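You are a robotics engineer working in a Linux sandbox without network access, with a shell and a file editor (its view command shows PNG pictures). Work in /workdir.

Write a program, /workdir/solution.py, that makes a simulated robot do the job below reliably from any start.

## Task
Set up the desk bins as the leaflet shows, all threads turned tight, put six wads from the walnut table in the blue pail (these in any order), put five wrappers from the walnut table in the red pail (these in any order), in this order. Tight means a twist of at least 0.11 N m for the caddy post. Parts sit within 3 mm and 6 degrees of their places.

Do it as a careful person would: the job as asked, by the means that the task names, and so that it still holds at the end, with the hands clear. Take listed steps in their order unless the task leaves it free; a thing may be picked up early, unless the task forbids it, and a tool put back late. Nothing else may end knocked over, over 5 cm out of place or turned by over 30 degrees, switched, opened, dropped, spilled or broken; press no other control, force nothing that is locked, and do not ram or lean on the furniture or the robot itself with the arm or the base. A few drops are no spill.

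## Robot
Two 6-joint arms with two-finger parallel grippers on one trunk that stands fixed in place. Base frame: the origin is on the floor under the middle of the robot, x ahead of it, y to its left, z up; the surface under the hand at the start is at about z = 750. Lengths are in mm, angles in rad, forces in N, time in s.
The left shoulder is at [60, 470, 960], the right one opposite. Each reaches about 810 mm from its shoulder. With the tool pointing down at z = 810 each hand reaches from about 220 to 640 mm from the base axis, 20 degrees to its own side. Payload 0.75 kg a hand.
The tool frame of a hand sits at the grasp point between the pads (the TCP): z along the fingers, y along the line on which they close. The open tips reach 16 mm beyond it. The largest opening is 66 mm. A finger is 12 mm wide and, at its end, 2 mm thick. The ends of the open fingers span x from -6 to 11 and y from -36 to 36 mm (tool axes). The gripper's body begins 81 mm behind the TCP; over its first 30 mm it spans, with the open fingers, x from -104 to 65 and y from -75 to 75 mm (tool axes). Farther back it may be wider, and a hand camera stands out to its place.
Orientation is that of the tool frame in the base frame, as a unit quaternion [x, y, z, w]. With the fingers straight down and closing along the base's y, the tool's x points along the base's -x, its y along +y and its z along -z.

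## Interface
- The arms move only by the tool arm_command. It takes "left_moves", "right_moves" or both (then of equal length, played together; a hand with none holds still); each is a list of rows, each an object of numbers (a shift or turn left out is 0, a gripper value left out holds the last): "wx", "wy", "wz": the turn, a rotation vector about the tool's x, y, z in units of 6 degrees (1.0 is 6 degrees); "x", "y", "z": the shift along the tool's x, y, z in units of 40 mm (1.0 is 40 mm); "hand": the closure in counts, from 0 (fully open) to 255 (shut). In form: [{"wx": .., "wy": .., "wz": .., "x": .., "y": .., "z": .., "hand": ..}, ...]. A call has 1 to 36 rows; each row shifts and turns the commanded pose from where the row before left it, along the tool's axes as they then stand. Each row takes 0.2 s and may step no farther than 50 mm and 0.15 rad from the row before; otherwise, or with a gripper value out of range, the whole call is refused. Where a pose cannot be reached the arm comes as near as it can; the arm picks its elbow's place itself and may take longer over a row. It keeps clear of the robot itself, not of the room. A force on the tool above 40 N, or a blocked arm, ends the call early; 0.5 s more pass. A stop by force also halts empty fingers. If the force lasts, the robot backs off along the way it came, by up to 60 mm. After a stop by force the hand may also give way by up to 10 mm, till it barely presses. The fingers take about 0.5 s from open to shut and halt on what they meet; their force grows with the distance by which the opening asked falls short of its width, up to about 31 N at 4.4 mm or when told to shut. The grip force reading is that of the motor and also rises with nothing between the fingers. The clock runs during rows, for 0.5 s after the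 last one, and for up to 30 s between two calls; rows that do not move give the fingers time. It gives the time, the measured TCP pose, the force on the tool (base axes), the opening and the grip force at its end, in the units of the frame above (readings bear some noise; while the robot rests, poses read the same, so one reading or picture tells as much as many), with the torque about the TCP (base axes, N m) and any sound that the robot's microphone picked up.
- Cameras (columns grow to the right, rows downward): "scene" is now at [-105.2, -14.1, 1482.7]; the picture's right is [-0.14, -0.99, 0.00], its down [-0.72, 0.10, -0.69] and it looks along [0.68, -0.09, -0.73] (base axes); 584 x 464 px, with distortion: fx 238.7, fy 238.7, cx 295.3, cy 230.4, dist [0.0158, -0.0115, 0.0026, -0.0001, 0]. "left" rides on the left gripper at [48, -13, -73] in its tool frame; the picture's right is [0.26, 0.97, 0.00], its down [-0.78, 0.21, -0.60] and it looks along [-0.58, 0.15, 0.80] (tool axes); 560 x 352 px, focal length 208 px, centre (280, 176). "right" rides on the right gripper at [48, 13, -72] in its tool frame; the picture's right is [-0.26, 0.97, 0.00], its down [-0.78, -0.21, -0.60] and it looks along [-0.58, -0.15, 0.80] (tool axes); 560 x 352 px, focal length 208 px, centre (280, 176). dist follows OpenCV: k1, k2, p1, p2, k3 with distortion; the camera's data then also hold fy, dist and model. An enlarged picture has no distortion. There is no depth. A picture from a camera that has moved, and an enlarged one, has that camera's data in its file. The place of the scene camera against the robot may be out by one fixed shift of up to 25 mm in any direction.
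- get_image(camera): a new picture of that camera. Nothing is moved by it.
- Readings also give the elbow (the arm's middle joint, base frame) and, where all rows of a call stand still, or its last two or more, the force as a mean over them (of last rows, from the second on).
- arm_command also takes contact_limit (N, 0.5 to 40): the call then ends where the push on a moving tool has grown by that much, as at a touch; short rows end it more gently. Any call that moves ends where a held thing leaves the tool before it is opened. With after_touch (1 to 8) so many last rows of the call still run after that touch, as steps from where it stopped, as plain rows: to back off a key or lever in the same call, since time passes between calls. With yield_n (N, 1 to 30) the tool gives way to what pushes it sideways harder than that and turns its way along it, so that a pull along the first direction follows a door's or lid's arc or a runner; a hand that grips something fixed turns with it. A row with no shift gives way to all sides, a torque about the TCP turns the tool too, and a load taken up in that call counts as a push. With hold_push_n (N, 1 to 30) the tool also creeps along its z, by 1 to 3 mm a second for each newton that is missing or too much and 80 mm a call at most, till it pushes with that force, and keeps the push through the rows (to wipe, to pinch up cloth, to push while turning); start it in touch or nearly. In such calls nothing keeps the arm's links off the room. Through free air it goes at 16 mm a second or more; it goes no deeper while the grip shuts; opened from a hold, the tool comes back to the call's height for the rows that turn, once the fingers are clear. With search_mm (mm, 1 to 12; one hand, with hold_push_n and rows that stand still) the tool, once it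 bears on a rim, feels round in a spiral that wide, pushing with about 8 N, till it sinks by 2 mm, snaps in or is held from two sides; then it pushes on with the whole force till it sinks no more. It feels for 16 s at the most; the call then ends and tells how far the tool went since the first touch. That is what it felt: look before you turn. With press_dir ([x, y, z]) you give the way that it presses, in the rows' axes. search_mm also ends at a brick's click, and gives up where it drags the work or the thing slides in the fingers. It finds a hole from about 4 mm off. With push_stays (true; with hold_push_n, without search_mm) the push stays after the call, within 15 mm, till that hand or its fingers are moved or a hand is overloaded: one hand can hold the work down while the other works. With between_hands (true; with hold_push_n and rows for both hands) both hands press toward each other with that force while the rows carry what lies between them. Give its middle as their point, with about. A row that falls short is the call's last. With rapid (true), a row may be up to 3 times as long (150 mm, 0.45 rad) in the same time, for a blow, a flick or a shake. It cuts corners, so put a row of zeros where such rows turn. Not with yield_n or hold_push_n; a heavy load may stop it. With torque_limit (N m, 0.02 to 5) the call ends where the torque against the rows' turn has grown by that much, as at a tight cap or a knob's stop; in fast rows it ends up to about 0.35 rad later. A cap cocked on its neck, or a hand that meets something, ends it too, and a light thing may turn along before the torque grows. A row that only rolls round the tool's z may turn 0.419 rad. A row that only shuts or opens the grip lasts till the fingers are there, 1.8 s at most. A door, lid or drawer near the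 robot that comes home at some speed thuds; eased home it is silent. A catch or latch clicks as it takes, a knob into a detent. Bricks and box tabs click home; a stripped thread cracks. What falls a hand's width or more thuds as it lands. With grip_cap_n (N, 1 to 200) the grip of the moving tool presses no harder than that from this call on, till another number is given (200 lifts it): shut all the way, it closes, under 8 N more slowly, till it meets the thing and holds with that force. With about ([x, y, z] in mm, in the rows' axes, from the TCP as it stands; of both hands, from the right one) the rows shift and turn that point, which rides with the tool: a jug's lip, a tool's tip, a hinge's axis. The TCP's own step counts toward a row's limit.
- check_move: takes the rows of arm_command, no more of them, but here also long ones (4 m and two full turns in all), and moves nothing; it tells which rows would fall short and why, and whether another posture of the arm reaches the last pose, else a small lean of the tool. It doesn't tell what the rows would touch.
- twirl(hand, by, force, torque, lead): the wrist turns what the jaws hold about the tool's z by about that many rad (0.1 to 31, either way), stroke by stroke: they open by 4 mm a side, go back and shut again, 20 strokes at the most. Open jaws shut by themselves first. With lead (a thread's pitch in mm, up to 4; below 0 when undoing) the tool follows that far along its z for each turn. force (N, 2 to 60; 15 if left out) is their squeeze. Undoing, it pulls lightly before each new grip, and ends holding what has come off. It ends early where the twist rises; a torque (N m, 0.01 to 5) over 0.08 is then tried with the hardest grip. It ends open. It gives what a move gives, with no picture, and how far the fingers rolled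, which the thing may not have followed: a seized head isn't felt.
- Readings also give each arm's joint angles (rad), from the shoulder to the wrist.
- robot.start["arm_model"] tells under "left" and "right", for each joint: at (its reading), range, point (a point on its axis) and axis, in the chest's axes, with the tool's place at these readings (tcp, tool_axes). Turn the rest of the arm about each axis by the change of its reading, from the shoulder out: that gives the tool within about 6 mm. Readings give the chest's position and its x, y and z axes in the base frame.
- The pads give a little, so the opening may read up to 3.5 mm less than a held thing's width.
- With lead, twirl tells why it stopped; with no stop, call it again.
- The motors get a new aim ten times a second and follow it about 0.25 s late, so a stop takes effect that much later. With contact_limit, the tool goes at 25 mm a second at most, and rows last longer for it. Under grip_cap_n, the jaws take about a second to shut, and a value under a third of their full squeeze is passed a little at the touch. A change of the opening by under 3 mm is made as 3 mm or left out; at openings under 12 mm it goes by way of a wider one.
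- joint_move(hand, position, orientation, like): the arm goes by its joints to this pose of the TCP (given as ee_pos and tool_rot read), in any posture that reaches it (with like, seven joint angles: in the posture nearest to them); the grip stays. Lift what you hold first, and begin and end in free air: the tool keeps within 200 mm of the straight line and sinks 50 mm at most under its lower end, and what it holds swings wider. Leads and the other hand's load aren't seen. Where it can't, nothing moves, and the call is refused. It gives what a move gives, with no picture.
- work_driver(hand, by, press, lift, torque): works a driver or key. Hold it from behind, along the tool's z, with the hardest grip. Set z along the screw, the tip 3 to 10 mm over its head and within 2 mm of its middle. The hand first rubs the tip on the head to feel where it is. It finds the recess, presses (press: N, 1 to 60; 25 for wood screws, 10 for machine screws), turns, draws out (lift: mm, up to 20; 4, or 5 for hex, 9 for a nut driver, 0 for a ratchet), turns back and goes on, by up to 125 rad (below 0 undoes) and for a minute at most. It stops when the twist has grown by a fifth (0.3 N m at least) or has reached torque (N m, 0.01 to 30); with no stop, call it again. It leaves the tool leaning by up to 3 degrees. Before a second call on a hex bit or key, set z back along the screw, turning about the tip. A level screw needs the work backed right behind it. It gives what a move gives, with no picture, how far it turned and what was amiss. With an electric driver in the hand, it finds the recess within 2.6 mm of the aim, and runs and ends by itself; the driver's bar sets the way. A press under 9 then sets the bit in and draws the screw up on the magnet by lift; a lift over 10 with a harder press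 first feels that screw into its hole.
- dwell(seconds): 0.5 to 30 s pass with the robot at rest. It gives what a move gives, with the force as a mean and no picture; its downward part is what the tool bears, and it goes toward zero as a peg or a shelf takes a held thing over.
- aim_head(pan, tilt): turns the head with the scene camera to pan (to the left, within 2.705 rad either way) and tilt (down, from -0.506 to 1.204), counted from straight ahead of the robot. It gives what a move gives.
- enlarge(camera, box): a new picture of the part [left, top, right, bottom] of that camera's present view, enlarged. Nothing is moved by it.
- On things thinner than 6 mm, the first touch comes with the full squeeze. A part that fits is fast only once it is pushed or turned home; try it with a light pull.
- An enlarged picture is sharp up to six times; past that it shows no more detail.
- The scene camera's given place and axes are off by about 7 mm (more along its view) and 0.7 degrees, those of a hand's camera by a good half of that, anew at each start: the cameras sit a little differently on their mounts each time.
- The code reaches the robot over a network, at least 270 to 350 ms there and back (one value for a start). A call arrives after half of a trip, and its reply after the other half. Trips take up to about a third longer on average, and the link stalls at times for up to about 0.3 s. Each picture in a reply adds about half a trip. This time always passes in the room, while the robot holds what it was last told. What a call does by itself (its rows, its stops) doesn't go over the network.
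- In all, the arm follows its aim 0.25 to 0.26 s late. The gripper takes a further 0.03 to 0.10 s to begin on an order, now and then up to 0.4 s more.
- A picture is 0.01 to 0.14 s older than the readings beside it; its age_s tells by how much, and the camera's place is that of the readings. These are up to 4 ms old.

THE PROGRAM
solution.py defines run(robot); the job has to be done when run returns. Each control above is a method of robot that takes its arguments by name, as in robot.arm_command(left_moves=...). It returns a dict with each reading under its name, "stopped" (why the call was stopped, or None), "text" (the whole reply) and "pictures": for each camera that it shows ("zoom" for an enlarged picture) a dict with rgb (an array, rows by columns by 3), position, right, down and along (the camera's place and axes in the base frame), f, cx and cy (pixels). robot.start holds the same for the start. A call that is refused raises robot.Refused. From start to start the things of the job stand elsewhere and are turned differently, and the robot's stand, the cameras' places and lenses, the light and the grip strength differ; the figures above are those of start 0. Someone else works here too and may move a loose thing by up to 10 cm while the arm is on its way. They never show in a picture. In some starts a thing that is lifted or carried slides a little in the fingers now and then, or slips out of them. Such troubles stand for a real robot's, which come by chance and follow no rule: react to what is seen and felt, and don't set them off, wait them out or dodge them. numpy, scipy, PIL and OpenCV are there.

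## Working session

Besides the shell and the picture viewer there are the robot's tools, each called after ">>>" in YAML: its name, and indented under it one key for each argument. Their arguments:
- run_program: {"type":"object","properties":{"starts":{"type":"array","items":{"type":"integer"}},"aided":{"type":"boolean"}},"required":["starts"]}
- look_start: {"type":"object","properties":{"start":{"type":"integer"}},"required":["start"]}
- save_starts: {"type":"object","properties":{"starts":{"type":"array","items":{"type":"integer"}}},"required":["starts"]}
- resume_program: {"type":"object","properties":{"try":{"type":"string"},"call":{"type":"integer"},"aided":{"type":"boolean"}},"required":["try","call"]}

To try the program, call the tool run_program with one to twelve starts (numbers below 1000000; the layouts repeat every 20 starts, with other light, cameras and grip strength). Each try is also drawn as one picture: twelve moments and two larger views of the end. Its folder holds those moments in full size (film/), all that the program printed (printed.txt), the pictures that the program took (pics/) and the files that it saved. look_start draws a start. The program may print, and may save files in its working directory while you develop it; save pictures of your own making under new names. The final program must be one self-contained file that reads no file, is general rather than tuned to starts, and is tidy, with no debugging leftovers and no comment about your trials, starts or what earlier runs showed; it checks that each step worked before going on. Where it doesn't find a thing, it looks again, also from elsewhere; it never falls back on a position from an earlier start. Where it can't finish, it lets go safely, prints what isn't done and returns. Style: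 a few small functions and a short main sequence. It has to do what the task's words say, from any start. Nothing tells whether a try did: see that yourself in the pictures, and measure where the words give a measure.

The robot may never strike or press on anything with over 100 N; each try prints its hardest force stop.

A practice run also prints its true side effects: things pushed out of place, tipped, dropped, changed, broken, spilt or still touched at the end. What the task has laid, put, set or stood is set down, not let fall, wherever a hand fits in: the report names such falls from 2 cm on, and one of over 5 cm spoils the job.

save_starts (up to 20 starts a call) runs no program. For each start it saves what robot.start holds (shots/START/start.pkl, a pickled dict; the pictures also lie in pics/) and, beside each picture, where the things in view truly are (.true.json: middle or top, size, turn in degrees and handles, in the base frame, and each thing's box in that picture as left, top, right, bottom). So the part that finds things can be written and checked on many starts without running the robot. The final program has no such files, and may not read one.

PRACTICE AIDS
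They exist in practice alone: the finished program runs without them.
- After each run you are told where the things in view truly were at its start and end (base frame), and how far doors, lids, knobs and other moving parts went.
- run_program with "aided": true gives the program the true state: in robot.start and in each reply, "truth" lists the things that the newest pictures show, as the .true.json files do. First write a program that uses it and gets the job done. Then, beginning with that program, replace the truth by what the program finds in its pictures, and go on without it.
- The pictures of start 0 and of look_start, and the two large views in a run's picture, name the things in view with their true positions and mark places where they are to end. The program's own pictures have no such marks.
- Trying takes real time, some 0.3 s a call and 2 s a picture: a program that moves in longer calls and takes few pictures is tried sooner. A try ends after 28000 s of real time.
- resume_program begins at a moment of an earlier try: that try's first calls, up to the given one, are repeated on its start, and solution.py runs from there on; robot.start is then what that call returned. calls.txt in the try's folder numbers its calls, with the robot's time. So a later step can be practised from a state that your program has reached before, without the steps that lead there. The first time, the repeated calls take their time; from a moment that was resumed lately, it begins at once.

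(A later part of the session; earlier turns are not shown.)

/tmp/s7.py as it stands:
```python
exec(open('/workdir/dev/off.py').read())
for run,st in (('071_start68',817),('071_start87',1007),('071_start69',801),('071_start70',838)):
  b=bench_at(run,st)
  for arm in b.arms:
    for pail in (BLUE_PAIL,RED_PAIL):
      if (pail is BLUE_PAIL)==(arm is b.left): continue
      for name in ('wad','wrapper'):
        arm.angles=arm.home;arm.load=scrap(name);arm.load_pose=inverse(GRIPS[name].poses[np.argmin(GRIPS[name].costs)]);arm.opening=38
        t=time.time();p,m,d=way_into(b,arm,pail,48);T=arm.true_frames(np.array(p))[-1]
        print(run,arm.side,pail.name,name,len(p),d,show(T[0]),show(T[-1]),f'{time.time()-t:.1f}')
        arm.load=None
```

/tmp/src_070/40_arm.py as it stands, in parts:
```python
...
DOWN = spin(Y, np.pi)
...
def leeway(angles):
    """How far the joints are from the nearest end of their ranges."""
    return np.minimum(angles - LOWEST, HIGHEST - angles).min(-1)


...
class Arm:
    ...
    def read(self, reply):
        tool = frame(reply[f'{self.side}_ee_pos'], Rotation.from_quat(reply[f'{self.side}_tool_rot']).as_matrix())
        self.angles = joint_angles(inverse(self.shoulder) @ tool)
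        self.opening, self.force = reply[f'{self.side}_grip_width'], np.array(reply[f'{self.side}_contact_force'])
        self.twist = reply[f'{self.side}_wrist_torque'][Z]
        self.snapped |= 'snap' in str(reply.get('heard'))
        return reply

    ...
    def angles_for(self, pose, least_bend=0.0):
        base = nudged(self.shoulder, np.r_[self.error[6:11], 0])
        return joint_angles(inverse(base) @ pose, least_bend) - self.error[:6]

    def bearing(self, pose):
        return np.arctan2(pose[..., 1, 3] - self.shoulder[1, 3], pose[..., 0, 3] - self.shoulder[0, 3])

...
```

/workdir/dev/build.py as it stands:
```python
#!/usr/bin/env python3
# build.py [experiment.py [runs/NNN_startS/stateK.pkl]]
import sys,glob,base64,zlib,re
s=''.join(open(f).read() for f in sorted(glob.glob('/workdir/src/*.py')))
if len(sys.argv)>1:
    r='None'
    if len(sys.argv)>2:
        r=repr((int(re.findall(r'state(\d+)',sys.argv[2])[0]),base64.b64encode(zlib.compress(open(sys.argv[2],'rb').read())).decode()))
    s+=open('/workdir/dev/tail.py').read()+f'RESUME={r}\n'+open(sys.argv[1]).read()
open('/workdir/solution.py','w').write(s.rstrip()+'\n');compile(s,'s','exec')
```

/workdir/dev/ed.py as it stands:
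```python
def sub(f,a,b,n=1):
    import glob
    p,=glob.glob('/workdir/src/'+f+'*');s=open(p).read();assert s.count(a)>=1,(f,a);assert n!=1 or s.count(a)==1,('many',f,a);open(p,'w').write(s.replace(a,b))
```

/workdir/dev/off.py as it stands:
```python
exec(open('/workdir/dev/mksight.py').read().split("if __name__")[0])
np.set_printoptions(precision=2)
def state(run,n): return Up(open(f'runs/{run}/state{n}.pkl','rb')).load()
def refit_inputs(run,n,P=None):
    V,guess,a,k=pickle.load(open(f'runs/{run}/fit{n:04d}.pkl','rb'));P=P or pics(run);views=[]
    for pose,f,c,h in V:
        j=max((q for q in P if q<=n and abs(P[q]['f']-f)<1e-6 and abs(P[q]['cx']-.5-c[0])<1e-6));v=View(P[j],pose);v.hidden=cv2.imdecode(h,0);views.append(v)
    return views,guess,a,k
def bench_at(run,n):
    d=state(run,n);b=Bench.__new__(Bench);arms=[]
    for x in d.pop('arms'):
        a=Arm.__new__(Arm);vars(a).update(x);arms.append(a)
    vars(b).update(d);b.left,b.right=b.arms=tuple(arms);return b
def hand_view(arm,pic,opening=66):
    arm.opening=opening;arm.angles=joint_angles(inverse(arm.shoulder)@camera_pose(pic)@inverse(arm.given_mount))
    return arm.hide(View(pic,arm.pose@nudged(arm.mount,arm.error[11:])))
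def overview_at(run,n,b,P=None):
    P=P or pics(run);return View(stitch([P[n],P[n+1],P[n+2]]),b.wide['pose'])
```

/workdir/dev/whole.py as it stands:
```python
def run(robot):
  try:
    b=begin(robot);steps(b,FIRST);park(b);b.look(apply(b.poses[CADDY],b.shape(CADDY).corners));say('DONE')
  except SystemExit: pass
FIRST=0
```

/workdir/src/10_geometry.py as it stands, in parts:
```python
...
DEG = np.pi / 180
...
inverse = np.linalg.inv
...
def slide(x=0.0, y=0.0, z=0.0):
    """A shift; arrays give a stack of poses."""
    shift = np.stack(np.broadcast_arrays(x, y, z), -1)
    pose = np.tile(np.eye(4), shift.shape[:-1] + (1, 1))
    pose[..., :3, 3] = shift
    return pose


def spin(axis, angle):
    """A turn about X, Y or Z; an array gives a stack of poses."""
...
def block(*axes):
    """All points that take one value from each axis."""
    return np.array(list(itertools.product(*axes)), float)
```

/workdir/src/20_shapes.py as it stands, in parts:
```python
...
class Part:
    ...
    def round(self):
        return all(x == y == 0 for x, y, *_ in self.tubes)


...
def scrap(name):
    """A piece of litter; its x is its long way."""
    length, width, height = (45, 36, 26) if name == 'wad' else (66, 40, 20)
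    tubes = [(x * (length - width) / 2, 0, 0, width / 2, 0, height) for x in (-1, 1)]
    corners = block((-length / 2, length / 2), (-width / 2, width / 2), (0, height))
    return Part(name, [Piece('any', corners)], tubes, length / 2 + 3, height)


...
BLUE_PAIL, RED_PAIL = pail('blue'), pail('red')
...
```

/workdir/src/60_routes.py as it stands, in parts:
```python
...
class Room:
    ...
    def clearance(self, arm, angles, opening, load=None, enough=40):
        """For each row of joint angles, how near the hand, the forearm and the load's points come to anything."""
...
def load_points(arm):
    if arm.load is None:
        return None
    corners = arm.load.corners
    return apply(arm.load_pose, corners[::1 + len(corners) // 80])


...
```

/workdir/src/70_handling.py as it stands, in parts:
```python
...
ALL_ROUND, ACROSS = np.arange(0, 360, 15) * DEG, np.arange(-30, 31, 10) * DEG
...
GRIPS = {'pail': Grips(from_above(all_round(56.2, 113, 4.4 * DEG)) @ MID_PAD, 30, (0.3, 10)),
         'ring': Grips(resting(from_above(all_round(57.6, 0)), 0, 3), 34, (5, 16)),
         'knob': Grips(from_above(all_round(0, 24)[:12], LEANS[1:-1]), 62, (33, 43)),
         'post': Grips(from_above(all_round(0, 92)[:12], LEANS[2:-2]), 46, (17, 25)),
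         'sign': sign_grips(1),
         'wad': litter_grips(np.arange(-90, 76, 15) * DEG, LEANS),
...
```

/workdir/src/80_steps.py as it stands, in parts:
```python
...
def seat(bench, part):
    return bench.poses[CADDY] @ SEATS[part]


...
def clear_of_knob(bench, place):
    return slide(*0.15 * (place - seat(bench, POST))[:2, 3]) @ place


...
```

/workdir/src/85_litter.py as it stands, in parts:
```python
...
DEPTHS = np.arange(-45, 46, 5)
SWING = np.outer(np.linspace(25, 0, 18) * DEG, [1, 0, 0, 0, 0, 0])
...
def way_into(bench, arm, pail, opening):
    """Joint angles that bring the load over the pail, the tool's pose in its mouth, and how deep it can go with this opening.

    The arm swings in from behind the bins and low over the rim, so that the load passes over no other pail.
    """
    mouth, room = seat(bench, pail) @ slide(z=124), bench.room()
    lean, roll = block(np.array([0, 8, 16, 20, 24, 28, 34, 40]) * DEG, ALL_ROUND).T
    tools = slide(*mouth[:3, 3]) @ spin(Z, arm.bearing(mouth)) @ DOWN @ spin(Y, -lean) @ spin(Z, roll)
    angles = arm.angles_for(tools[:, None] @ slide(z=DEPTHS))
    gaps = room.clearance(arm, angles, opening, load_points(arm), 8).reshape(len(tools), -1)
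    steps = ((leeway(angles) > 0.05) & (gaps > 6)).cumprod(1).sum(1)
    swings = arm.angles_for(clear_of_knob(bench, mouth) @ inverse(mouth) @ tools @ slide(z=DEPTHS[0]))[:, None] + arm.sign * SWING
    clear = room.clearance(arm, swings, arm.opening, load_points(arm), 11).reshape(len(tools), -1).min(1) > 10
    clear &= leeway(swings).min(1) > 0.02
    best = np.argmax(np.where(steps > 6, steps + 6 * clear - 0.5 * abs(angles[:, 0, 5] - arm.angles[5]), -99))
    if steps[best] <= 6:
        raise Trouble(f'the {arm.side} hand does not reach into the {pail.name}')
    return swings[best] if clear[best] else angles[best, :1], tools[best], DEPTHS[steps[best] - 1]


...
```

```bash
cd /workdir && cat > /tmp/s8.py <<'EOF'
exec(open('/workdir/dev/off.py').read())
bench=bench_at('071_start69',801);arm=bench.right;pail=BLUE_PAIL;opening=48;name='wad'
arm.angles=arm.home;arm.load=scrap(name);arm.load_pose=inverse(GRIPS[name].poses[np.argmin(GRIPS[name].costs)]);arm.opening=38
mouth, room = seat(bench, pail) @ slide(z=124), bench.room()
lean, roll = block(np.array([0, 8, 16, 20, 24, 28, 34, 40]) * DEG, ALL_ROUND).T
tools = slide(*mouth[:3, 3]) @ spin(Z, arm.bearing(mouth)) @ DOWN @ spin(Y, -lean) @ spin(Z, roll)
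angles = arm.angles_for(tools[:, None] @ slide(z=DEPTHS))
gaps = room.clearance(arm, angles, opening, load_points(arm), 8).reshape(len(tools), -1)
steps = ((leeway(angles) > 0.05) & (gaps > 6)).cumprod(1).sum(1)
swings = arm.angles_for(clear_of_knob(bench, mouth) @ inverse(mouth) @ tools @ slide(z=DEPTHS[0]))[:, None] + arm.sign * SWING
clear = room.clearance(arm, swings, arm.opening, load_points(arm), 20).reshape(len(tools), -1).min(1)
for L in np.unique(lean):
    k=lean==L
    print(round(L/DEG),'steps',steps[k],'\n   clear',clear[k].round().astype(int),leeway(swings).min(1)[k].max().round(2))
EOF
python3 /tmp/s8.py
```

```text
0 steps [0 0 0 0 0 0 0 0 0 0 0 0 0 0 0 0 0 0 0 0 0 0 0 0] 
   clear [ -8  -7  -8  -7  -9  -9  -9 -10  -8  -9  -6  -7  -8  -7  -6  -9  -8 -10  -9  -9 -10  -7  -8  -7] -0.36
8 steps [0 0 0 0 0 0 0 0 0 0 0 0 0 0 0 0 0 0 0 0 0 0 0 0] 
   clear [ 6  1 -2 -5 -5 -5 -5 -5 -5 -5 -2  3  6  2 -2 -5 -5 -5 -5 -5 -5 -5 -2  1] -0.36
16 steps [ 6  0  0  0  0  0  0 10 11 11 11 12  0  1  0  0  0  0  0  7  6  6  7  6] 
   clear [19 13  7  3  1  2  4  2  3  5  7 14 19 14  7  5  2  2  4  2  1  4  7 13] -0.01
20 steps [ 3  0  0  0  0  0  0  3 10 10 11 11  0  0  0  0  0  0  0  3  5  5  5  5] 
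   clear [16  7  3  0 -2 -1  1 -1 -1  1  3  8 17  8  3  1 -1 -1  1 -1 -2  0  3  7] 0.24
24 steps [ 0  0  0  0  0  0  0  2  9  9 10  4  0  0  0  0  0  0  0  2  4  4  4  4] 
   clear [11  1 -2 -4 -5 -5 -3 -5 -5 -4 -2  2 12  2 -2 -4 -5 -5 -3 -5 -5 -4 -2  2] 0.4
28 steps [0 0 0 0 0 0 0 1 7 8 9 1 0 0 0 0 0 0 0 0 3 4 3 1] 
   clear [ 5 -3 -7 -7 -6 -7 -8 -7 -6 -7 -6 -2  6 -3 -6 -7 -6 -7 -8 -7 -6 -7 -7 -3] 0.52
34 steps [0 0 0 0 0 0 0 0 5 6 2 0 0 0 0 0 0 0 0 0 2 3 0 0] 
   clear [-1 -6 -7 -7 -6 -7 -8 -7 -7 -7 -8 -6  0 -6 -7 -7 -7 -7 -8 -7 -6 -7 -8 -6] 0.4
40 steps [0 0 0 0 0 0 0 0 3 3 0 0 0 0 0 0 0 0 0 0 2 2 0 0] 
   clear [-5 -8 -7 -8 -7 -8 -9 -8 -7 -8 -6 -8 -5 -8 -6 -8 -7 -8 -9 -8 -7 -8 -7 -8] 0.21
```

```bash
cd /workdir && cat > /tmp/e.py <<'EOF'
exec(open('dev/ed.py').read())
sub('85',"block(np.array([0, 8, 16, 20, 24, 28, 34, 40]) * DEG, ALL_ROUND)","block(np.array([0, 8, 13, 16, 19, 22, 28, 36]) * DEG, ALL_ROUND)")
sub('85','''    clear = room.clearance(arm, swings, arm.opening, load_points(arm), 11).reshape(len(tools), -1).min(1) > 10
    clear &= leeway(swings).min(1) > 0.02
    best = np.argmax(np.where(steps > 6, steps + 6 * clear - 0.5''','''    spare = room.clearance(arm, swings, arm.opening, load_points(arm), 16).reshape(len(tools), -1).min(1)
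    clear = (spare > 7) & (leeway(swings).min(1) > 0.02)
    best = np.argmax(np.where(steps > 6, steps + 0.6 * spare * clear - 0.5''')
EOF
python3 /tmp/e.py; python3 /tmp/s7.py | cut -c1-150; python3 dev/build.py dev/whole.py
```

```text
071_start68 left red pail wad 18 10 <[553.19  93.39 925.43] y-52.6 t16.0> <[347.13 -82.48 925.26] y-77.6 t16.0> 0.7
071_start68 left red pail wrapper 18 10 <[553.19  93.39 925.43] y-52.6 t16.0> <[347.13 -82.48 925.26] y-77.6 t16.0> 0.8
071_start68 right blue pail wad 18 10 <[553.07 -90.39 925.55] y52.5 t16.0> <[346.93  79.62 925.26] y77.5 t16.0> 0.6
071_start68 right blue pail wrapper 18 10 <[553.07 -90.39 925.55] y52.5 t16.0> <[346.93  79.62 925.26] y77.5 t16.0> 0.7
071_start87 left red pail wad 18 10 <[559.71  95.34 922.4 ] y-52.4 t18.8> <[353.2  -84.66 924.55] y-77.4 t19.0> 0.7
071_start87 left red pail wrapper 18 10 <[559.71  95.34 922.4 ] y-52.4 t18.8> <[353.2  -84.66 924.55] y-77.4 t19.0> 0.7
071_start87 right blue pail wad 18 10 <[564.96 -99.05 926.31] y51.1 t16.1> <[361.27  75.51 925.26] y76.2 t16.0> 0.8
071_start87 right blue pail wrapper 18 10 <[564.96 -99.05 926.31] y51.1 t16.1> <[361.27  75.51 925.26] y76.2 t16.0> 0.7
071_start69 left red pail wad 18 10 <[559.92  98.45 923.45] y-51.6 t15.8> <[356.19 -77.33 925.26] y-76.6 t16.0> 0.6
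071_start69 left red pail wrapper 18 10 <[559.92  98.45 923.45] y-51.6 t15.8> <[356.19 -77.33 925.26] y-76.6 t16.0> 0.6
071_start69 right blue pail wad 18 10 <[562.09 -94.92 924.36] y52.1 t19.0> <[356.31  82.97 924.55] y77.1 t19.0> 0.7
071_start69 right blue pail wrapper 18 10 <[562.09 -94.92 924.36] y52.1 t19.0> <[356.31  82.97 924.55] y77.1 t19.0> 0.6
071_start70 left red pail wad 18 10 <[556.25  87.27 926.17] y-52.6 t16.1> <[348.21 -85.45 925.26] y-77.6 t16.0> 0.6
071_start70 left red pail wrapper 18 10 <[556.25  87.27 926.17] y-52.6 t16.1> <[348.21 -85.45 925.26] y-77.6 t16.0> 0.6
071_start70 right blue pail wad 18 10 <[ 560.91 -101.85  924.1 ] y51.5 t15.9> <[358.11  76.48 925.26] y76.5 t16.0> 0.6
071_start70 right blue pail wrapper 18 10 <[ 560.91 -101.85  924.1 ] y51.5 t15.9> <[358.11  76.48 925.26] y76.5 t16.0> 0.6
```

>>> run_program:
  starts: [68,87,88,89,90,91,92,93,94,95,96,98]
  aided: true

```text
start 68: the program ran to its end; ended at 1584 s after 894 calls; force stops 0; side effects: none; picture: runs/072_start68/film.png
truly, at the start (base frame, mm): bin caddy middle [543.0, 66.0, 765.0], turned -92.0 degrees; blue pail middle [627.0, 370.0, 810.0], turned -75.0 degrees; blue sign middle [508.0, -359.0, 779.0], turned -100.0 degrees; red pail middle [672.0, -171.0, 810.0], turned -88.0 degrees; red sign middle [473.0, -353.0, 779.0], turned -100.0 degrees; caddy post middle [542.0, -365.0, 834.0], turned 80.0 degrees; carrying knob middle [519.0, 256.0, 767.0], turned 97.0 degrees; yellow pail ring middle [689.0, 575.0, 758.0], turned -68.0 degrees; green pail ring middle [709.0, -332.0, 758.0], turned -171.0 degrees; wad middle [349.0, -28.0, 763.0], turned -51.0 degrees; wad middle [314.0, -171.0, 762.0], turned 49.0 degrees; wad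 middle [385.0, 81.0, 762.0], turned -55.0 degrees; wad middle [440.0, 399.0, 761.0], turned -155.0 degrees; wad middle [677.0, 164.0, 763.0], turned -98.0 degrees; wad middle [451.0, -194.0, 763.0], turned -12.0 degrees; wrapper middle [415.0, 254.0, 760.0], turned -86.0 degrees
truly, at the end (base frame, mm): bin caddy middle [335.0, -8.0, 765.0], turned -91.0 degrees; blue pail middle [349.0, 74.0, 818.0], turned -88.0 degrees; blue sign middle [274.0, 73.0, 779.0], turned -91.0 degrees; red pail middle [348.0, -89.0, 818.0], turned -93.0 degrees; red sign middle [272.0, -87.0, 779.0], turned -91.0 degrees; caddy post middle [348.0, -8.0, 842.0], turned -80.0 degrees; carrying knob middle [348.0, -8.0, 923.0], turned 38.0 degrees; yellow pail ring middle [349.0, 74.0, 874.0], turned -161.0 degrees; green pail ring middle [348.0, -89.0, 874.0], turned -169.0 degrees; wad middle [335.0, 45.0, 776.0], turned -31.0 degrees; blue pail top [349.0, 74.0, 762.0], turned -88.0 degrees; wad middle [350.0, 64.0, 792.0], turned -45.0 degrees; wad middle [357.0, 82.0, 774.0], turned -68.0 degrees; wad middle [358.0, 79.0, 815.0], turned 84.0 degrees; wad middle [328.0, 96.0, 778.0], turned -107.0 degrees; wad middle [357.0, 109.0, 797.0], turned 136.0 degrees
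[96] trouble fetch_caddy 1 : the fingers missed the wad
[149] trouble fetch_caddy 1 : the wrapper has slipped out of the fingers
[650] trouble bin_piece wad blue pail : the wad did not come up
[859] trouble bin_piece wrapper red pail : the wrapper has slipped out of the fingers
[894] DONE

start 87: the program ran to its end; ended at 1717 s after 1004 calls; force stops 0; side effects: none; picture: runs/072_start87/film.png
truly, at the start (base frame, mm): bin caddy middle [610.0, -118.0, 765.0], turned -90.0 degrees; blue pail middle [613.0, 124.0, 810.0], turned -83.0 degrees; blue sign middle [416.0, -510.0, 779.0], turned -65.0 degrees; red pail middle [559.0, -351.0, 810.0], turned 179.0 degrees; red sign middle [384.0, -525.0, 779.0], turned -65.0 degrees; caddy post middle [448.0, -495.0, 834.0], turned 115.0 degrees; carrying knob middle [292.0, -16.0, 767.0], turned 162.0 degrees; yellow pail ring middle [744.0, 298.0, 758.0], turned 163.0 degrees; green pail ring middle [685.0, -541.0, 758.0], turned 146.0 degrees; wad middle [371.0, 25.0, 763.0], turned 140.0 degrees; wad middle [422.0, 138.0, 763.0], turned -146.0 degrees; wad middle [310.0, -293.0, 763.0], turned 75.0 degrees; wad middle [392.0, 293.0, 762.0], turned -84.0 degrees; wad middle [489.0, 64.0, 761.0], turned -12.0 degrees; wad middle [439.0, -301.0, 762.0], turned -151.0 degrees; wrapper middle [459.0, -158.0, 760.0], turned -77.0 degrees
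truly, at the end (base frame, mm): bin caddy middle [349.0, 1.0, 765.0], turned -86.0 degrees; blue pail middle [358.0, 80.0, 818.0], turned -87.0 degrees; blue sign middle [283.0, 76.0, 779.0], turned -86.0 degrees; red pail middle [370.0, -76.0, 818.0], turned -86.0 degrees; red sign middle [294.0, -82.0, 779.0], turned -87.0 degrees; caddy post middle [363.0, 2.0, 842.0], turned -63.0 degrees; carrying knob middle [363.0, 2.0, 923.0], turned 91.0 degrees; yellow pail ring middle [358.0, 80.0, 874.0], turned 171.0 degrees; green pail ring middle [370.0, -76.0, 874.0], turned -115.0 degrees; wad middle [326.0, 71.0, 778.0], turned -76.0 degrees; blue pail top [358.0, 80.0, 762.0], turned -87.0 degrees; wad middle [372.0, 54.0, 778.0], turned -170.0 degrees; wad middle [358.0, 82.0, 773.0], turned -18.0 degrees; wad middle [392.0, 86.0, 782.0], turned -77.0 degrees; wad middle [356.0, 79.0, 796.0], turned 174.0 degrees; wad middle [363.0, 110.0, 778.0], turned 167.0 degrees
[1004] DONE

start 88: the program ran to its end; ended at 1438 s after 824 calls; force stops 0; side effects: none; picture: runs/072_start88/film.png
truly, at the start (base frame, mm): bin caddy middle [543.0, 66.0, 765.0], turned -92.0 degrees; blue pail middle [627.0, 370.0, 810.0], turned -75.0 degrees; blue sign middle [508.0, -359.0, 779.0], turned -100.0 degrees; red pail middle [672.0, -171.0, 810.0], turned -88.0 degrees; red sign middle [473.0, -353.0, 779.0], turned -100.0 degrees; caddy post middle [542.0, -365.0, 834.0], turned 80.0 degrees; carrying knob middle [519.0, 256.0, 767.0], turned 97.0 degrees; yellow pail ring middle [689.0, 575.0, 758.0], turned -68.0 degrees; green pail ring middle [709.0, -332.0, 758.0], turned -171.0 degrees; wad middle [349.0, -28.0, 763.0], turned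 -51.0 degrees; wad middle [314.0, -171.0, 762.0], turned 49.0 degrees; wad middle [385.0, 81.0, 762.0], turned -55.0 degrees; wad middle [440.0, 399.0, 761.0], turned -155.0 degrees; wad middle [677.0, 164.0, 763.0], turned -98.0 degrees; wad middle [451.0, -194.0, 763.0], turned -12.0 degrees; wrapper middle [415.0, 254.0, 760.0], turned -86.0 degrees
truly, at the end (base frame, mm): bin caddy middle [337.0, 0.0, 765.0], turned -90.0 degrees; blue pail middle [351.0, 79.0, 818.0], turned -89.0 degrees; blue sign middle [275.0, 80.0, 779.0], turned -90.0 degrees; red pail middle [352.0, -82.0, 818.0], turned -87.0 degrees; red sign middle [277.0, -80.0, 779.0], turned -90.0 degrees; caddy post middle [351.0, 0.0, 842.0], turned 10.0 degrees; carrying knob middle [351.0, 0.0, 923.0], turned 7.0 degrees; yellow pail ring middle [351.0, 79.0, 874.0], turned -157.0 degrees; green pail ring middle [352.0, -82.0, 874.0], turned -168.0 degrees; wad middle [377.0, 65.0, 779.0], turned -131.0 degrees; blue pail top [351.0, 79.0, 762.0], turned -89.0 degrees; wad middle [360.0, 89.0, 796.0], turned 44.0 degrees; wad middle [351.0, 81.0, 774.0], turned 48.0 degrees; wad middle [386.0, 72.0, 808.0], turned 62.0 degrees; wad middle [321.0, 65.0, 777.0], turned -56.0 degrees; wad middle [328.0, 104.0, 778.0], turned -129.0 degrees
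[824] DONE

start 89: the program ran to its end; ended at 1539 s after 877 calls; force stops 0; side effects: none; picture: runs/072_start89/film.png
truly, at the start (base frame, mm): bin caddy middle [536.0, -60.0, 765.0], turned -90.0 degrees; blue pail middle [635.0, 189.0, 810.0], turned -104.0 degrees; blue sign middle [433.0, -468.0, 779.0], turned -95.0 degrees; red pail middle [517.0, -298.0, 810.0], turned -180.0 degrees; red sign middle [398.0, -465.0, 779.0], turned -95.0 degrees; caddy post middle [468.0, -471.0, 834.0], turned 85.0 degrees; carrying knob middle [425.0, 330.0, 767.0], turned -28.0 degrees; yellow pail ring middle [674.0, 392.0, 758.0], turned 171.0 degrees; green pail ring middle [719.0, -498.0, 758.0], turned -17.0 degrees; wad middle [419.0, -94.0, 763.0], turned -126.0 degrees; wad middle [299.0, 84.0, 761.0], turned 179.0 degrees; wad middle [252.0, -340.0, 763.0], turned 121.0 degrees; wad middle [481.0, -569.0, 762.0], turned -80.0 degrees; wad middle [316.0, -4.0, 762.0], turned -74.0 degrees; wad middle [412.0, 20.0, 763.0], turned -158.0 degrees; wrapper middle [384.0, -199.0, 760.0], turned 1.0 degrees
truly, at the end (base frame, mm): bin caddy middle [342.0, -3.0, 765.0], turned -91.0 degrees; blue pail middle [355.0, 79.0, 818.0], turned -90.0 degrees; blue sign middle [282.0, 78.0, 779.0], turned -90.0 degrees; red pail middle [354.0, -84.0, 818.0], turned -90.0 degrees; red sign middle [280.0, -82.0, 779.0], turned -91.0 degrees; caddy post middle [356.0, -3.0, 842.0], turned 18.0 degrees; carrying knob middle [356.0, -3.0, 923.0], turned -90.0 degrees; yellow pail ring middle [355.0, 79.0, 874.0], turned 111.0 degrees; green pail ring middle [354.0, -84.0, 874.0], turned 74.0 degrees; wad middle [353.0, 111.0, 775.0],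 turned -178.0 degrees; blue pail top [355.0, 79.0, 762.0], turned -90.0 degrees; wad middle [359.0, 73.0, 774.0], turned -12.0 degrees; wad middle [324.0, 93.0, 784.0], turned -96.0 degrees; wad middle [335.0, 52.0, 778.0], turned 144.0 degrees; wad middle [385.0, 96.0, 782.0], turned 83.0 degrees; wad middle [359.0, 97.0, 799.0], turned 65.0 degrees
[821] trouble bin_piece wrapper red pail : the wrapper could not be taken
[877] DONE

start 90: the program ran to its end; ended at 1581 s after 926 calls; force stops 0; side effects: none; picture: runs/072_start90/film.png
truly, at the start (base frame, mm): bin caddy middle [569.0, -34.0, 765.0], turned -84.0 degrees; blue pail middle [620.0, 235.0, 810.0], turned 38.0 degrees; blue sign middle [350.0, -390.0, 779.0], turned -75.0 degrees; red pail middle [602.0, -286.0, 810.0], turned -87.0 degrees; red sign middle [316.0, -399.0, 779.0], turned -75.0 degrees; caddy post middle [384.0, -381.0, 834.0], turned 105.0 degrees; carrying knob middle [294.0, 415.0, 767.0], turned -42.0 degrees; yellow pail ring middle [690.0, 446.0, 758.0], turned 16.0 degrees; green pail ring middle [593.0, -465.0, 758.0], turned -36.0 degrees; wad middle [484.0, 176.0, 762.0], turned 36.0 degrees; wad middle [354.0, -129.0, 763.0], turned 28.0 degrees; wad middle [440.0, -117.0, 763.0], turned -72.0 degrees; wad middle [374.0, 73.0, 763.0], turned 152.0 degrees; wad middle [293.0, 68.0, 762.0], turned -62.0 degrees; wad middle [327.0, 335.0, 761.0], turned 158.0 degrees; wrapper middle [469.0, -275.0, 760.0], turned 2.0 degrees
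truly, at the end (base frame, mm): bin caddy middle [341.0, -2.0, 765.0], turned -91.0 degrees; blue pail middle [356.0, 76.0, 818.0], turned -92.0 degrees; blue sign middle [281.0, 79.0, 779.0], turned -91.0 degrees; red pail middle [351.0, -83.0, 818.0], turned -92.0 degrees; red sign middle [278.0, -80.0, 779.0], turned -91.0 degrees; caddy post middle [355.0, -3.0, 842.0], turned -136.0 degrees; carrying knob middle [355.0, -3.0, 923.0], turned -13.0 degrees; yellow pail ring middle [356.0, 76.0, 874.0], turned -70.0 degrees; green pail ring middle [351.0, -83.0, 874.0], turned 53.0 degrees; wad middle [337.0, 102.0, 779.0], turned 23.0 degrees; blue pail top [356.0, 76.0, 762.0], turned -92.0 degrees; wad middle [368.0, 90.0, 796.0], turned 66.0 degrees; wad middle [341.0, 52.0, 776.0], turned 118.0 degrees; wad middle [325.0, 72.0, 794.0], turned 18.0 degrees; wad middle [375.0, 48.0, 782.0], turned 138.0 degrees; wad middle [361.0, 83.0, 773.0], turned -159.0 degrees
[926] DONE

start 91: the program ran to its end; ended at 1682 s after 945 calls; force stops 0; side effects: none; picture: runs/072_start91/film.png
truly, at the start (base frame, mm): bin caddy middle [597.0, -102.0, 765.0], turned -102.0 degrees; blue pail middle [662.0, 147.0, 810.0], turned -92.0 degrees; blue sign middle [492.0, -552.0, 779.0], turned -91.0 degrees; red pail middle [748.0, -345.0, 810.0], turned 3.0 degrees; red sign middle [457.0, -551.0, 779.0], turned -91.0 degrees; caddy post middle [527.0, -553.0, 834.0], turned 89.0 degrees; carrying knob middle [491.0, 274.0, 767.0], turned 58.0 degrees; yellow pail ring middle [736.0, 311.0, 758.0], turned 7.0 degrees; green pail ring middle [720.0, -522.0, 758.0], turned 152.0 degrees; wad middle [487.0, -441.0, 763.0], turned -136.0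 degrees; wad middle [458.0, -199.0, 762.0], turned -91.0 degrees; wad middle [481.0, 124.0, 761.0], turned -79.0 degrees; wad middle [278.0, -391.0, 763.0], turned -36.0 degrees; wad middle [423.0, -305.0, 762.0], turned -68.0 degrees; wad middle [324.0, 41.0, 763.0], turned 61.0 degrees; wrapper middle [385.0, -423.0, 760.0], turned 162.0 degrees
truly, at the end (base frame, mm): bin caddy middle [328.0, -10.0, 765.0], turned -90.0 degrees; blue pail middle [342.0, 68.0, 818.0], turned -90.0 degrees; blue sign middle [268.0, 69.0, 779.0], turned -90.0 degrees; red pail middle [344.0, -90.0, 818.0], turned -90.0 degrees; red sign middle [267.0, -89.0, 779.0], turned -90.0 degrees; caddy post middle [342.0, -10.0, 842.0], turned -77.0 degrees; carrying knob middle [342.0, -10.0, 923.0], turned -3.0 degrees; yellow pail ring middle [342.0, 68.0, 874.0], turned 5.0 degrees; green pail ring middle [344.0, -90.0, 874.0], turned -127.0 degrees; wad middle [368.0, 89.0, 777.0], turned -64.0 degrees; blue pail top [342.0, 68.0, 762.0], turned -90.0 degrees; wad middle [338.0, 73.0, 773.0], turned 156.0 degrees; wad middle [374.0, 71.0, 809.0], turned 96.0 degrees; wad middle [346.0, 78.0, 795.0], turned 95.0 degrees; wad middle [309.0, 63.0, 782.0], turned 83.0 degrees; wad middle [327.0, 72.0, 813.0], turned 97.0 degrees
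[129] trouble fetch_caddy 1 : the fingers missed the wad
[945] DONE

start 92: the program ran to its end; ended at 1518 s after 894 calls; force stops 0; side effects: none; picture: runs/072_start92/film.png
truly, at the start (base frame, mm): bin caddy middle [548.0, 138.0, 765.0], turned -86.0 degrees; blue pail middle [610.0, 420.0, 810.0], turned -93.0 degrees; blue sign middle [444.0, -240.0, 779.0], turned -83.0 degrees; red pail middle [618.0, -115.0, 810.0], turned -78.0 degrees; red sign middle [409.0, -244.0, 779.0], turned -83.0 degrees; caddy post middle [479.0, -236.0, 834.0], turned 97.0 degrees; carrying knob middle [285.0, 470.0, 767.0], turned -160.0 degrees; yellow pail ring middle [765.0, 590.0, 758.0], turned 92.0 degrees; green pail ring middle [593.0, -308.0, 758.0], turned -9.0 degrees; wad middle [401.0, 279.0, 761.0], turned -126.0 degrees; wad middle [300.0, -237.0, 762.0], turned -152.0 degrees; wad middle [414.0, -1.0, 763.0], turned -40.0 degrees; wad middle [396.0, 196.0, 763.0], turned -177.0 degrees; wad middle [669.0, 130.0, 763.0], turned -102.0 degrees; wad middle [335.0, 253.0, 762.0], turned 96.0 degrees; wrapper middle [339.0, -165.0, 760.0], turned -6.0 degrees
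truly, at the end (base frame, mm): bin caddy middle [345.0, -7.0, 765.0], turned -92.0 degrees; blue pail middle [362.0, 73.0, 818.0], turned -93.0 degrees; blue sign middle [286.0, 75.0, 779.0], turned -92.0 degrees; red pail middle [355.0, -88.0, 818.0], turned -91.0 degrees; red sign middle [282.0, -85.0, 779.0], turned -92.0 degrees; caddy post middle [359.0, -7.0, 842.0], turned 152.0 degrees; carrying knob middle [359.0, -7.0, 923.0], turned 19.0 degrees; yellow pail ring middle [362.0, 73.0, 874.0], turned 0.0 degrees; green pail ring middle [355.0, -88.0, 874.0], turned 53.0 degrees; wad middle [354.0, 41.0, 777.0], turned -25.0 degrees; blue pail top [362.0, 73.0, 762.0], turned -93.0 degrees; wad middle [381.0, 90.0, 775.0], turned -119.0 degrees; wad middle [327.0, 76.0, 776.0], turned -98.0 degrees; wad middle [352.0, 77.0, 783.0], turned 97.0 degrees; wad middle [364.0, 105.0, 801.0], turned 156.0 degrees; wad middle [392.0, 58.0, 778.0], turned -132.0 degrees
[894] DONE

start 93: the program ran to its end; ended at 1426 s after 842 calls; force stops 0; side effects: none; picture: runs/072_start93/film.png
truly, at the start (base frame, mm): bin caddy middle [532.0, -54.0, 765.0], turned -92.0 degrees; blue pail middle [544.0, 191.0, 810.0], turned -90.0 degrees; blue sign middle [408.0, -463.0, 779.0], turned -107.0 degrees; red pail middle [613.0, -331.0, 810.0], turned -99.0 degrees; red sign middle [374.0, -453.0, 779.0], turned -107.0 degrees; caddy post middle [441.0, -473.0, 834.0], turned 73.0 degrees; carrying knob middle [434.0, 273.0, 767.0], turned -155.0 degrees; yellow pail ring middle [622.0, 403.0, 758.0], turned 112.0 degrees; green pail ring middle [682.0, -524.0, 758.0], turned 27.0 degrees; wad middle [319.0, 50.0, 762.0], turned -96.0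 degrees; wad middle [669.0, 135.0, 762.0], turned -44.0 degrees; wad middle [673.0, -120.0, 763.0], turned -150.0 degrees; wad middle [301.0, 278.0, 761.0], turned 54.0 degrees; wad middle [403.0, -160.0, 763.0], turned -16.0 degrees; wad middle [390.0, 16.0, 763.0], turned -7.0 degrees; wrapper middle [324.0, -218.0, 759.0], turned 81.0 degrees
truly, at the end (base frame, mm): bin caddy middle [340.0, 10.0, 765.0], turned -91.0 degrees; blue pail middle [356.0, 90.0, 818.0], turned -92.0 degrees; blue sign middle [280.0, 91.0, 779.0], turned -91.0 degrees; red pail middle [350.0, -70.0, 818.0], turned -92.0 degrees; red sign middle [277.0, -68.0, 779.0], turned -91.0 degrees; caddy post middle [354.0, 10.0, 842.0], turned 151.0 degrees; carrying knob middle [354.0, 10.0, 923.0], turned -157.0 degrees; yellow pail ring middle [356.0, 90.0, 874.0], turned 49.0 degrees; green pail ring middle [350.0, -70.0, 874.0], turned 111.0 degrees; wad middle [353.0, 89.0, 774.0], turned 153.0 degrees; blue pail top [356.0, 90.0, 762.0], turned -92.0 degrees; wad middle [382.0, 106.0, 783.0], turned -98.0 degrees; wad middle [333.0, 66.0, 779.0], turned 145.0 degrees; wad middle [346.0, 120.0, 777.0], turned 9.0 degrees; wad middle [355.0, 87.0, 798.0], turned -72.0 degrees; wad middle [368.0, 124.0, 804.0], turned 145.0 degrees
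[107] trouble fetch_caddy 1 : the wrapper has slipped out of the fingers
[842] DONE

start 94: the program ran to its end; ended at 1684 s after 954 calls; force stops 0; side effects: none; picture: runs/072_start94/film.png
truly, at the start (base frame, mm): bin caddy middle [573.0, 38.0, 765.0], turned -92.0 degrees; blue pail middle [645.0, 327.0, 810.0], turned 91.0 degrees; blue sign middle [438.0, -366.0, 779.0], turned -84.0 degrees; red pail middle [560.0, -214.0, 810.0], turned -4.0 degrees; red sign middle [403.0, -370.0, 779.0], turned -84.0 degrees; caddy post middle [473.0, -362.0, 834.0], turned 96.0 degrees; carrying knob middle [350.0, 572.0, 767.0], turned 28.0 degrees; yellow pail ring middle [599.0, 507.0, 758.0], turned 136.0 degrees; green pail ring middle [776.0, -393.0, 758.0], turned -101.0 degrees; wad middle [300.0, 153.0, 763.0], turned -23.0 degrees; wad middle [591.0, -398.0, 763.0], turned 127.0 degrees; wad middle [424.0, -92.0, 763.0], turned -6.0 degrees; wad middle [416.0, -221.0, 762.0], turned 161.0 degrees; wad middle [418.0, 202.0, 762.0], turned 58.0 degrees; wad middle [403.0, 474.0, 761.0], turned -167.0 degrees; wrapper middle [353.0, 361.0, 760.0], turned -68.0 degrees
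truly, at the end (base frame, mm): bin caddy middle [343.0, -3.0, 765.0], turned -92.0 degrees; blue pail middle [357.0, 78.0, 818.0], turned -91.0 degrees; blue sign middle [285.0, 80.0, 779.0], turned -92.0 degrees; red pail middle [355.0, -84.0, 818.0], turned -90.0 degrees; red sign middle [280.0, -80.0, 779.0], turned -92.0 degrees; caddy post middle [357.0, -3.0, 842.0], turned -71.0 degrees; carrying knob middle [357.0, -3.0, 923.0], turned -124.0 degrees; yellow pail ring middle [357.0, 78.0, 874.0], turned 41.0 degrees; green pail ring middle [355.0, -84.0, 874.0], turned -13.0 degrees; wad middle [359.0, 80.0, 775.0], turned -39.0 degrees; blue pail top [357.0, 78.0, 762.0], turned -91.0 degrees; wad middle [370.0, 111.0, 780.0], turned -27.0 degrees; wad middle [326.0, 69.0, 781.0], turned 106.0 degrees; wad middle [356.0, 49.0, 776.0], turned 160.0 degrees; wad middle [391.0, 67.0, 780.0], turned -113.0 degrees; wrapper middle [336.0, -70.0, 779.0], turned -129.0 degrees
[954] DONE

start 95: the program ran to its end; ended at 1642 s after 906 calls; force stops 0; side effects: none; picture: runs/072_start95/film.png
truly, at the start (base frame, mm): bin caddy middle [541.0, 157.0, 765.0], turned -91.0 degrees; blue pail middle [634.0, 401.0, 810.0], turned 177.0 degrees; blue sign middle [434.0, -292.0, 779.0], turned -95.0 degrees; red pail middle [647.0, -117.0, 810.0], turned -102.0 degrees; red sign middle [399.0, -288.0, 779.0], turned -95.0 degrees; caddy post middle [468.0, -295.0, 834.0], turned 85.0 degrees; carrying knob middle [421.0, 554.0, 767.0], turned -155.0 degrees; yellow pail ring middle [680.0, 618.0, 758.0], turned 145.0 degrees; green pail ring middle [614.0, -313.0, 758.0], turned -69.0 degrees; wad middle [349.0, 365.0, 763.0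], turned 144.0 degrees; wad middle [485.0, 469.0, 761.0], turned 6.0 degrees; wad middle [405.0, 88.0, 763.0], turned -40.0 degrees; wad middle [280.0, -22.0, 762.0], turned 23.0 degrees; wad middle [423.0, 252.0, 763.0], turned 94.0 degrees; wad middle [672.0, 171.0, 762.0], turned -73.0 degrees; wrapper middle [512.0, -44.0, 760.0], turned 173.0 degrees
truly, at the end (base frame, mm): bin caddy middle [345.0, -1.0, 765.0], turned -90.0 degrees; blue pail middle [361.0, 81.0, 818.0], turned -90.0 degrees; blue sign middle [285.0, 79.0, 779.0], turned -90.0 degrees; red pail middle [357.0, -81.0, 818.0], turned -91.0 degrees; red sign middle [283.0, -80.0, 779.0], turned -90.0 degrees; caddy post middle [359.0, -1.0, 842.0], turned -156.0 degrees; carrying knob middle [359.0, -1.0, 923.0], turned 145.0 degrees; yellow pail ring middle [361.0, 81.0, 874.0], turned 26.0 degrees; green pail ring middle [357.0, -81.0, 874.0], turned -6.0 degrees; wad middle [382.0, 101.0, 781.0], turned -21.0 degrees; blue pail top [361.0, 81.0, 762.0], turned -90.0 degrees; wad middle [330.0, 77.0, 779.0], turned -96.0 degrees; wad middle [360.0, 79.0, 775.0], turned 76.0 degrees; wad middle [347.0, 111.0, 775.0], turned 30.0 degrees; wad middle [361.0, 50.0, 787.0], turned 8.0 degrees; wad middle [352.0, 82.0, 803.0], turned -24.0 degrees
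[906] DONE

start 96: the program ran to its end; ended at 3061 s after 1456 calls; force stops 0; side effects: none; picture: runs/072_start96/film.png
truly, at the start (base frame, mm): bin caddy middle [578.0, -4.0, 765.0], turned -92.0 degrees; blue pail middle [613.0, 228.0, 810.0], turned -84.0 degrees; blue sign middle [339.0, -352.0, 779.0], turned -92.0 degrees; red pail middle [612.0, -289.0, 810.0], turned -5.0 degrees; red sign middle [304.0, -350.0, 779.0], turned -92.0 degrees; caddy post middle [374.0, -353.0, 834.0], turned 88.0 degrees; carrying knob middle [460.0, 440.0, 767.0], turned 117.0 degrees; yellow pail ring middle [780.0, 424.0, 758.0], turned -106.0 degrees; green pail ring middle [595.0, -478.0, 758.0], turned -75.0 degrees; wad middle [332.0, 331.0, 761.0], turned 63.0 degrees; wad middle [346.0, -442.0, 763.0], turned 155.0 degrees; wad middle [396.0, 112.0, 763.0], turned -31.0 degrees; wad middle [338.0, -54.0, 762.0], turned -136.0 degrees; wad middle [318.0, 239.0, 762.0], turned -4.0 degrees; wad middle [330.0, 25.0, 763.0], turned -64.0 degrees; wrapper middle [360.0, -214.0, 759.0], turned 109.0 degrees
truly, at the end (base frame, mm): bin caddy middle [338.0, 2.0, 765.0], turned -90.0 degrees; blue pail middle [351.0, 83.0, 818.0], turned -88.0 degrees; blue sign middle [276.0, 82.0, 779.0], turned -90.0 degrees; red pail middle [350.0, -79.0, 818.0], turned -91.0 degrees; red sign middle [278.0, -78.0, 779.0], turned -90.0 degrees; caddy post middle [352.0, 2.0, 842.0], turned -103.0 degrees; carrying knob middle [352.0, 2.0, 923.0], turned 27.0 degrees; yellow pail ring middle [351.0, 83.0, 874.0], turned -135.0 degrees; green pail ring middle [350.0, -79.0, 874.0], turned 16.0 degrees; wad middle [318.0, 78.0, 776.0], turned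 -92.0 degrees; blue pail top [351.0, 83.0, 762.0], turned -88.0 degrees; wad middle [352.0, 83.0, 774.0], turned 123.0 degrees; wad middle [362.0, 50.0, 778.0], turned 15.0 degrees; wad middle [354.0, 118.0, 778.0], turned -6.0 degrees; wad middle [345.0, 93.0, 797.0], turned 11.0 degrees; wad middle [383.0, 91.0, 780.0], turned 98.0 degrees
[75] trouble fetch_caddy 1 : the wrapper has slipped out of the fingers
[97] trouble fetch_caddy 1 : the wrapper has slipped out of the fingers
[780] trouble bin_piece wad blue pail : the wad is no longer where it was
[816] trouble bin_strays wad blue pail : the wad is no longer where it was
[892] trouble bin_piece wrapper red pail : the wrapper has slipped out of the fingers
[913] trouble bin_piece wrapper red pail : the fingers missed the wrapper
[931] trouble bin_piece wrapper red pail : the fingers missed the wrapper
[994] trouble bin_piece wrapper red pail : no further wrapper is to be had
[1036] trouble bin_piece wrapper red pail : no further wrapper is to be had
[1078] trouble bin_piece wrapper red pail : no further wrapper is to be had
[1120] trouble bin_piece wrapper red pail : no further wrapper is to be had
[1162] trouble bin_piece wrapper red pail : no further wrapper is to be had
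[1204] trouble bin_piece wrapper red pail : no further wrapper is to be had
[1246] trouble bin_piece wrapper red pail : no further wrapper is to be had
[1288] trouble bin_piece wrapper red pail : no further wrapper is to be had
[1330] trouble bin_piece wrapper red pail : no further wrapper is to be had
[1372] trouble bin_piece wrapper red pail : no further wrapper is to be had
[1414] trouble bin_piece wrapper red pail : no further wrapper is to be had
[1456] trouble bin_piece wrapper red pail : no further wrapper is to be had
[1456] FAILED attempt Trouble(Trouble('no further wrapper is to be had'))

start 98: the program ran to its end; ended at 2052 s after 1101 calls; force stops 0; side effects: none; picture: runs/072_start98/film.png
truly, at the start (base frame, mm): bin caddy middle [560.0, -64.0, 765.0], turned -92.0 degrees; blue pail middle [631.0, 233.0, 810.0], turned 83.0 degrees; blue sign middle [445.0, -480.0, 779.0], turned -77.0 degrees; red pail middle [595.0, -305.0, 810.0], turned -90.0 degrees; red sign middle [411.0, -488.0, 779.0], turned -77.0 degrees; caddy post middle [479.0, -472.0, 834.0], turned 103.0 degrees; carrying knob middle [519.0, 252.0, 767.0], turned -67.0 degrees; yellow pail ring middle [620.0, 456.0, 758.0], turned 49.0 degrees; green pail ring middle [597.0, -489.0, 758.0], turned -82.0 degrees; wad middle [426.0, 99.0, 763.0], turned -164.0 degrees; wad middle [433.0, -66.0, 763.0], turned 93.0 degrees; wad middle [362.0, 340.0, 762.0], turned 39.0 degrees; wad middle [283.0, -421.0, 762.0], turned -67.0 degrees; wad middle [298.0, 70.0, 761.0], turned 0.0 degrees; wad middle [481.0, -327.0, 763.0], turned 105.0 degrees; wrapper middle [512.0, 158.0, 760.0], turned 11.0 degrees
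truly, at the end (base frame, mm): bin caddy middle [352.0, 1.0, 765.0], turned -94.0 degrees; blue pail middle [373.0, 79.0, 818.0], turned -92.0 degrees; blue sign middle [296.0, 84.0, 779.0], turned -93.0 degrees; red pail middle [361.0, -82.0, 818.0], turned -94.0 degrees; red sign middle [286.0, -74.0, 779.0], turned -94.0 degrees; caddy post middle [366.0, 0.0, 842.0], turned -4.0 degrees; carrying knob middle [366.0, 0.0, 923.0], turned -128.0 degrees; yellow pail ring middle [373.0, 79.0, 874.0], turned -45.0 degrees; green pail ring middle [361.0, -82.0, 874.0], turned 3.0 degrees; wad middle [344.0, 91.0, 777.0], turned 106.0 degrees; blue pail top [373.0, 79.0, 762.0], turned -92.0 degrees; wad middle [371.0, 114.0, 782.0], turned -122.0 degrees; wad middle [402.0, 83.0, 778.0], turned 87.0 degrees; wad middle [370.0, 62.0, 774.0], turned 69.0 degrees; wad middle [372.0, 84.0, 795.0], turned 41.0 degrees; wad middle [357.0, 101.0, 809.0], turned -153.0 degrees
[113] trouble fetch_caddy 1 : the wrapper has slipped out of the fingers
[875] trouble bin_piece wrapper red pail : the wrapper could not be taken
[891] trouble bin_piece wrapper red pail : the wrapper is no longer where it was
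[934] trouble bin_piece wrapper red pail : no further wrapper is to be had
[990] trouble bin_piece wrapper red pail : the wrapper is no longer where it was
[1067] trouble bin_piece wrapper red pail : the wrapper could not be taken
[1101] DONE
```

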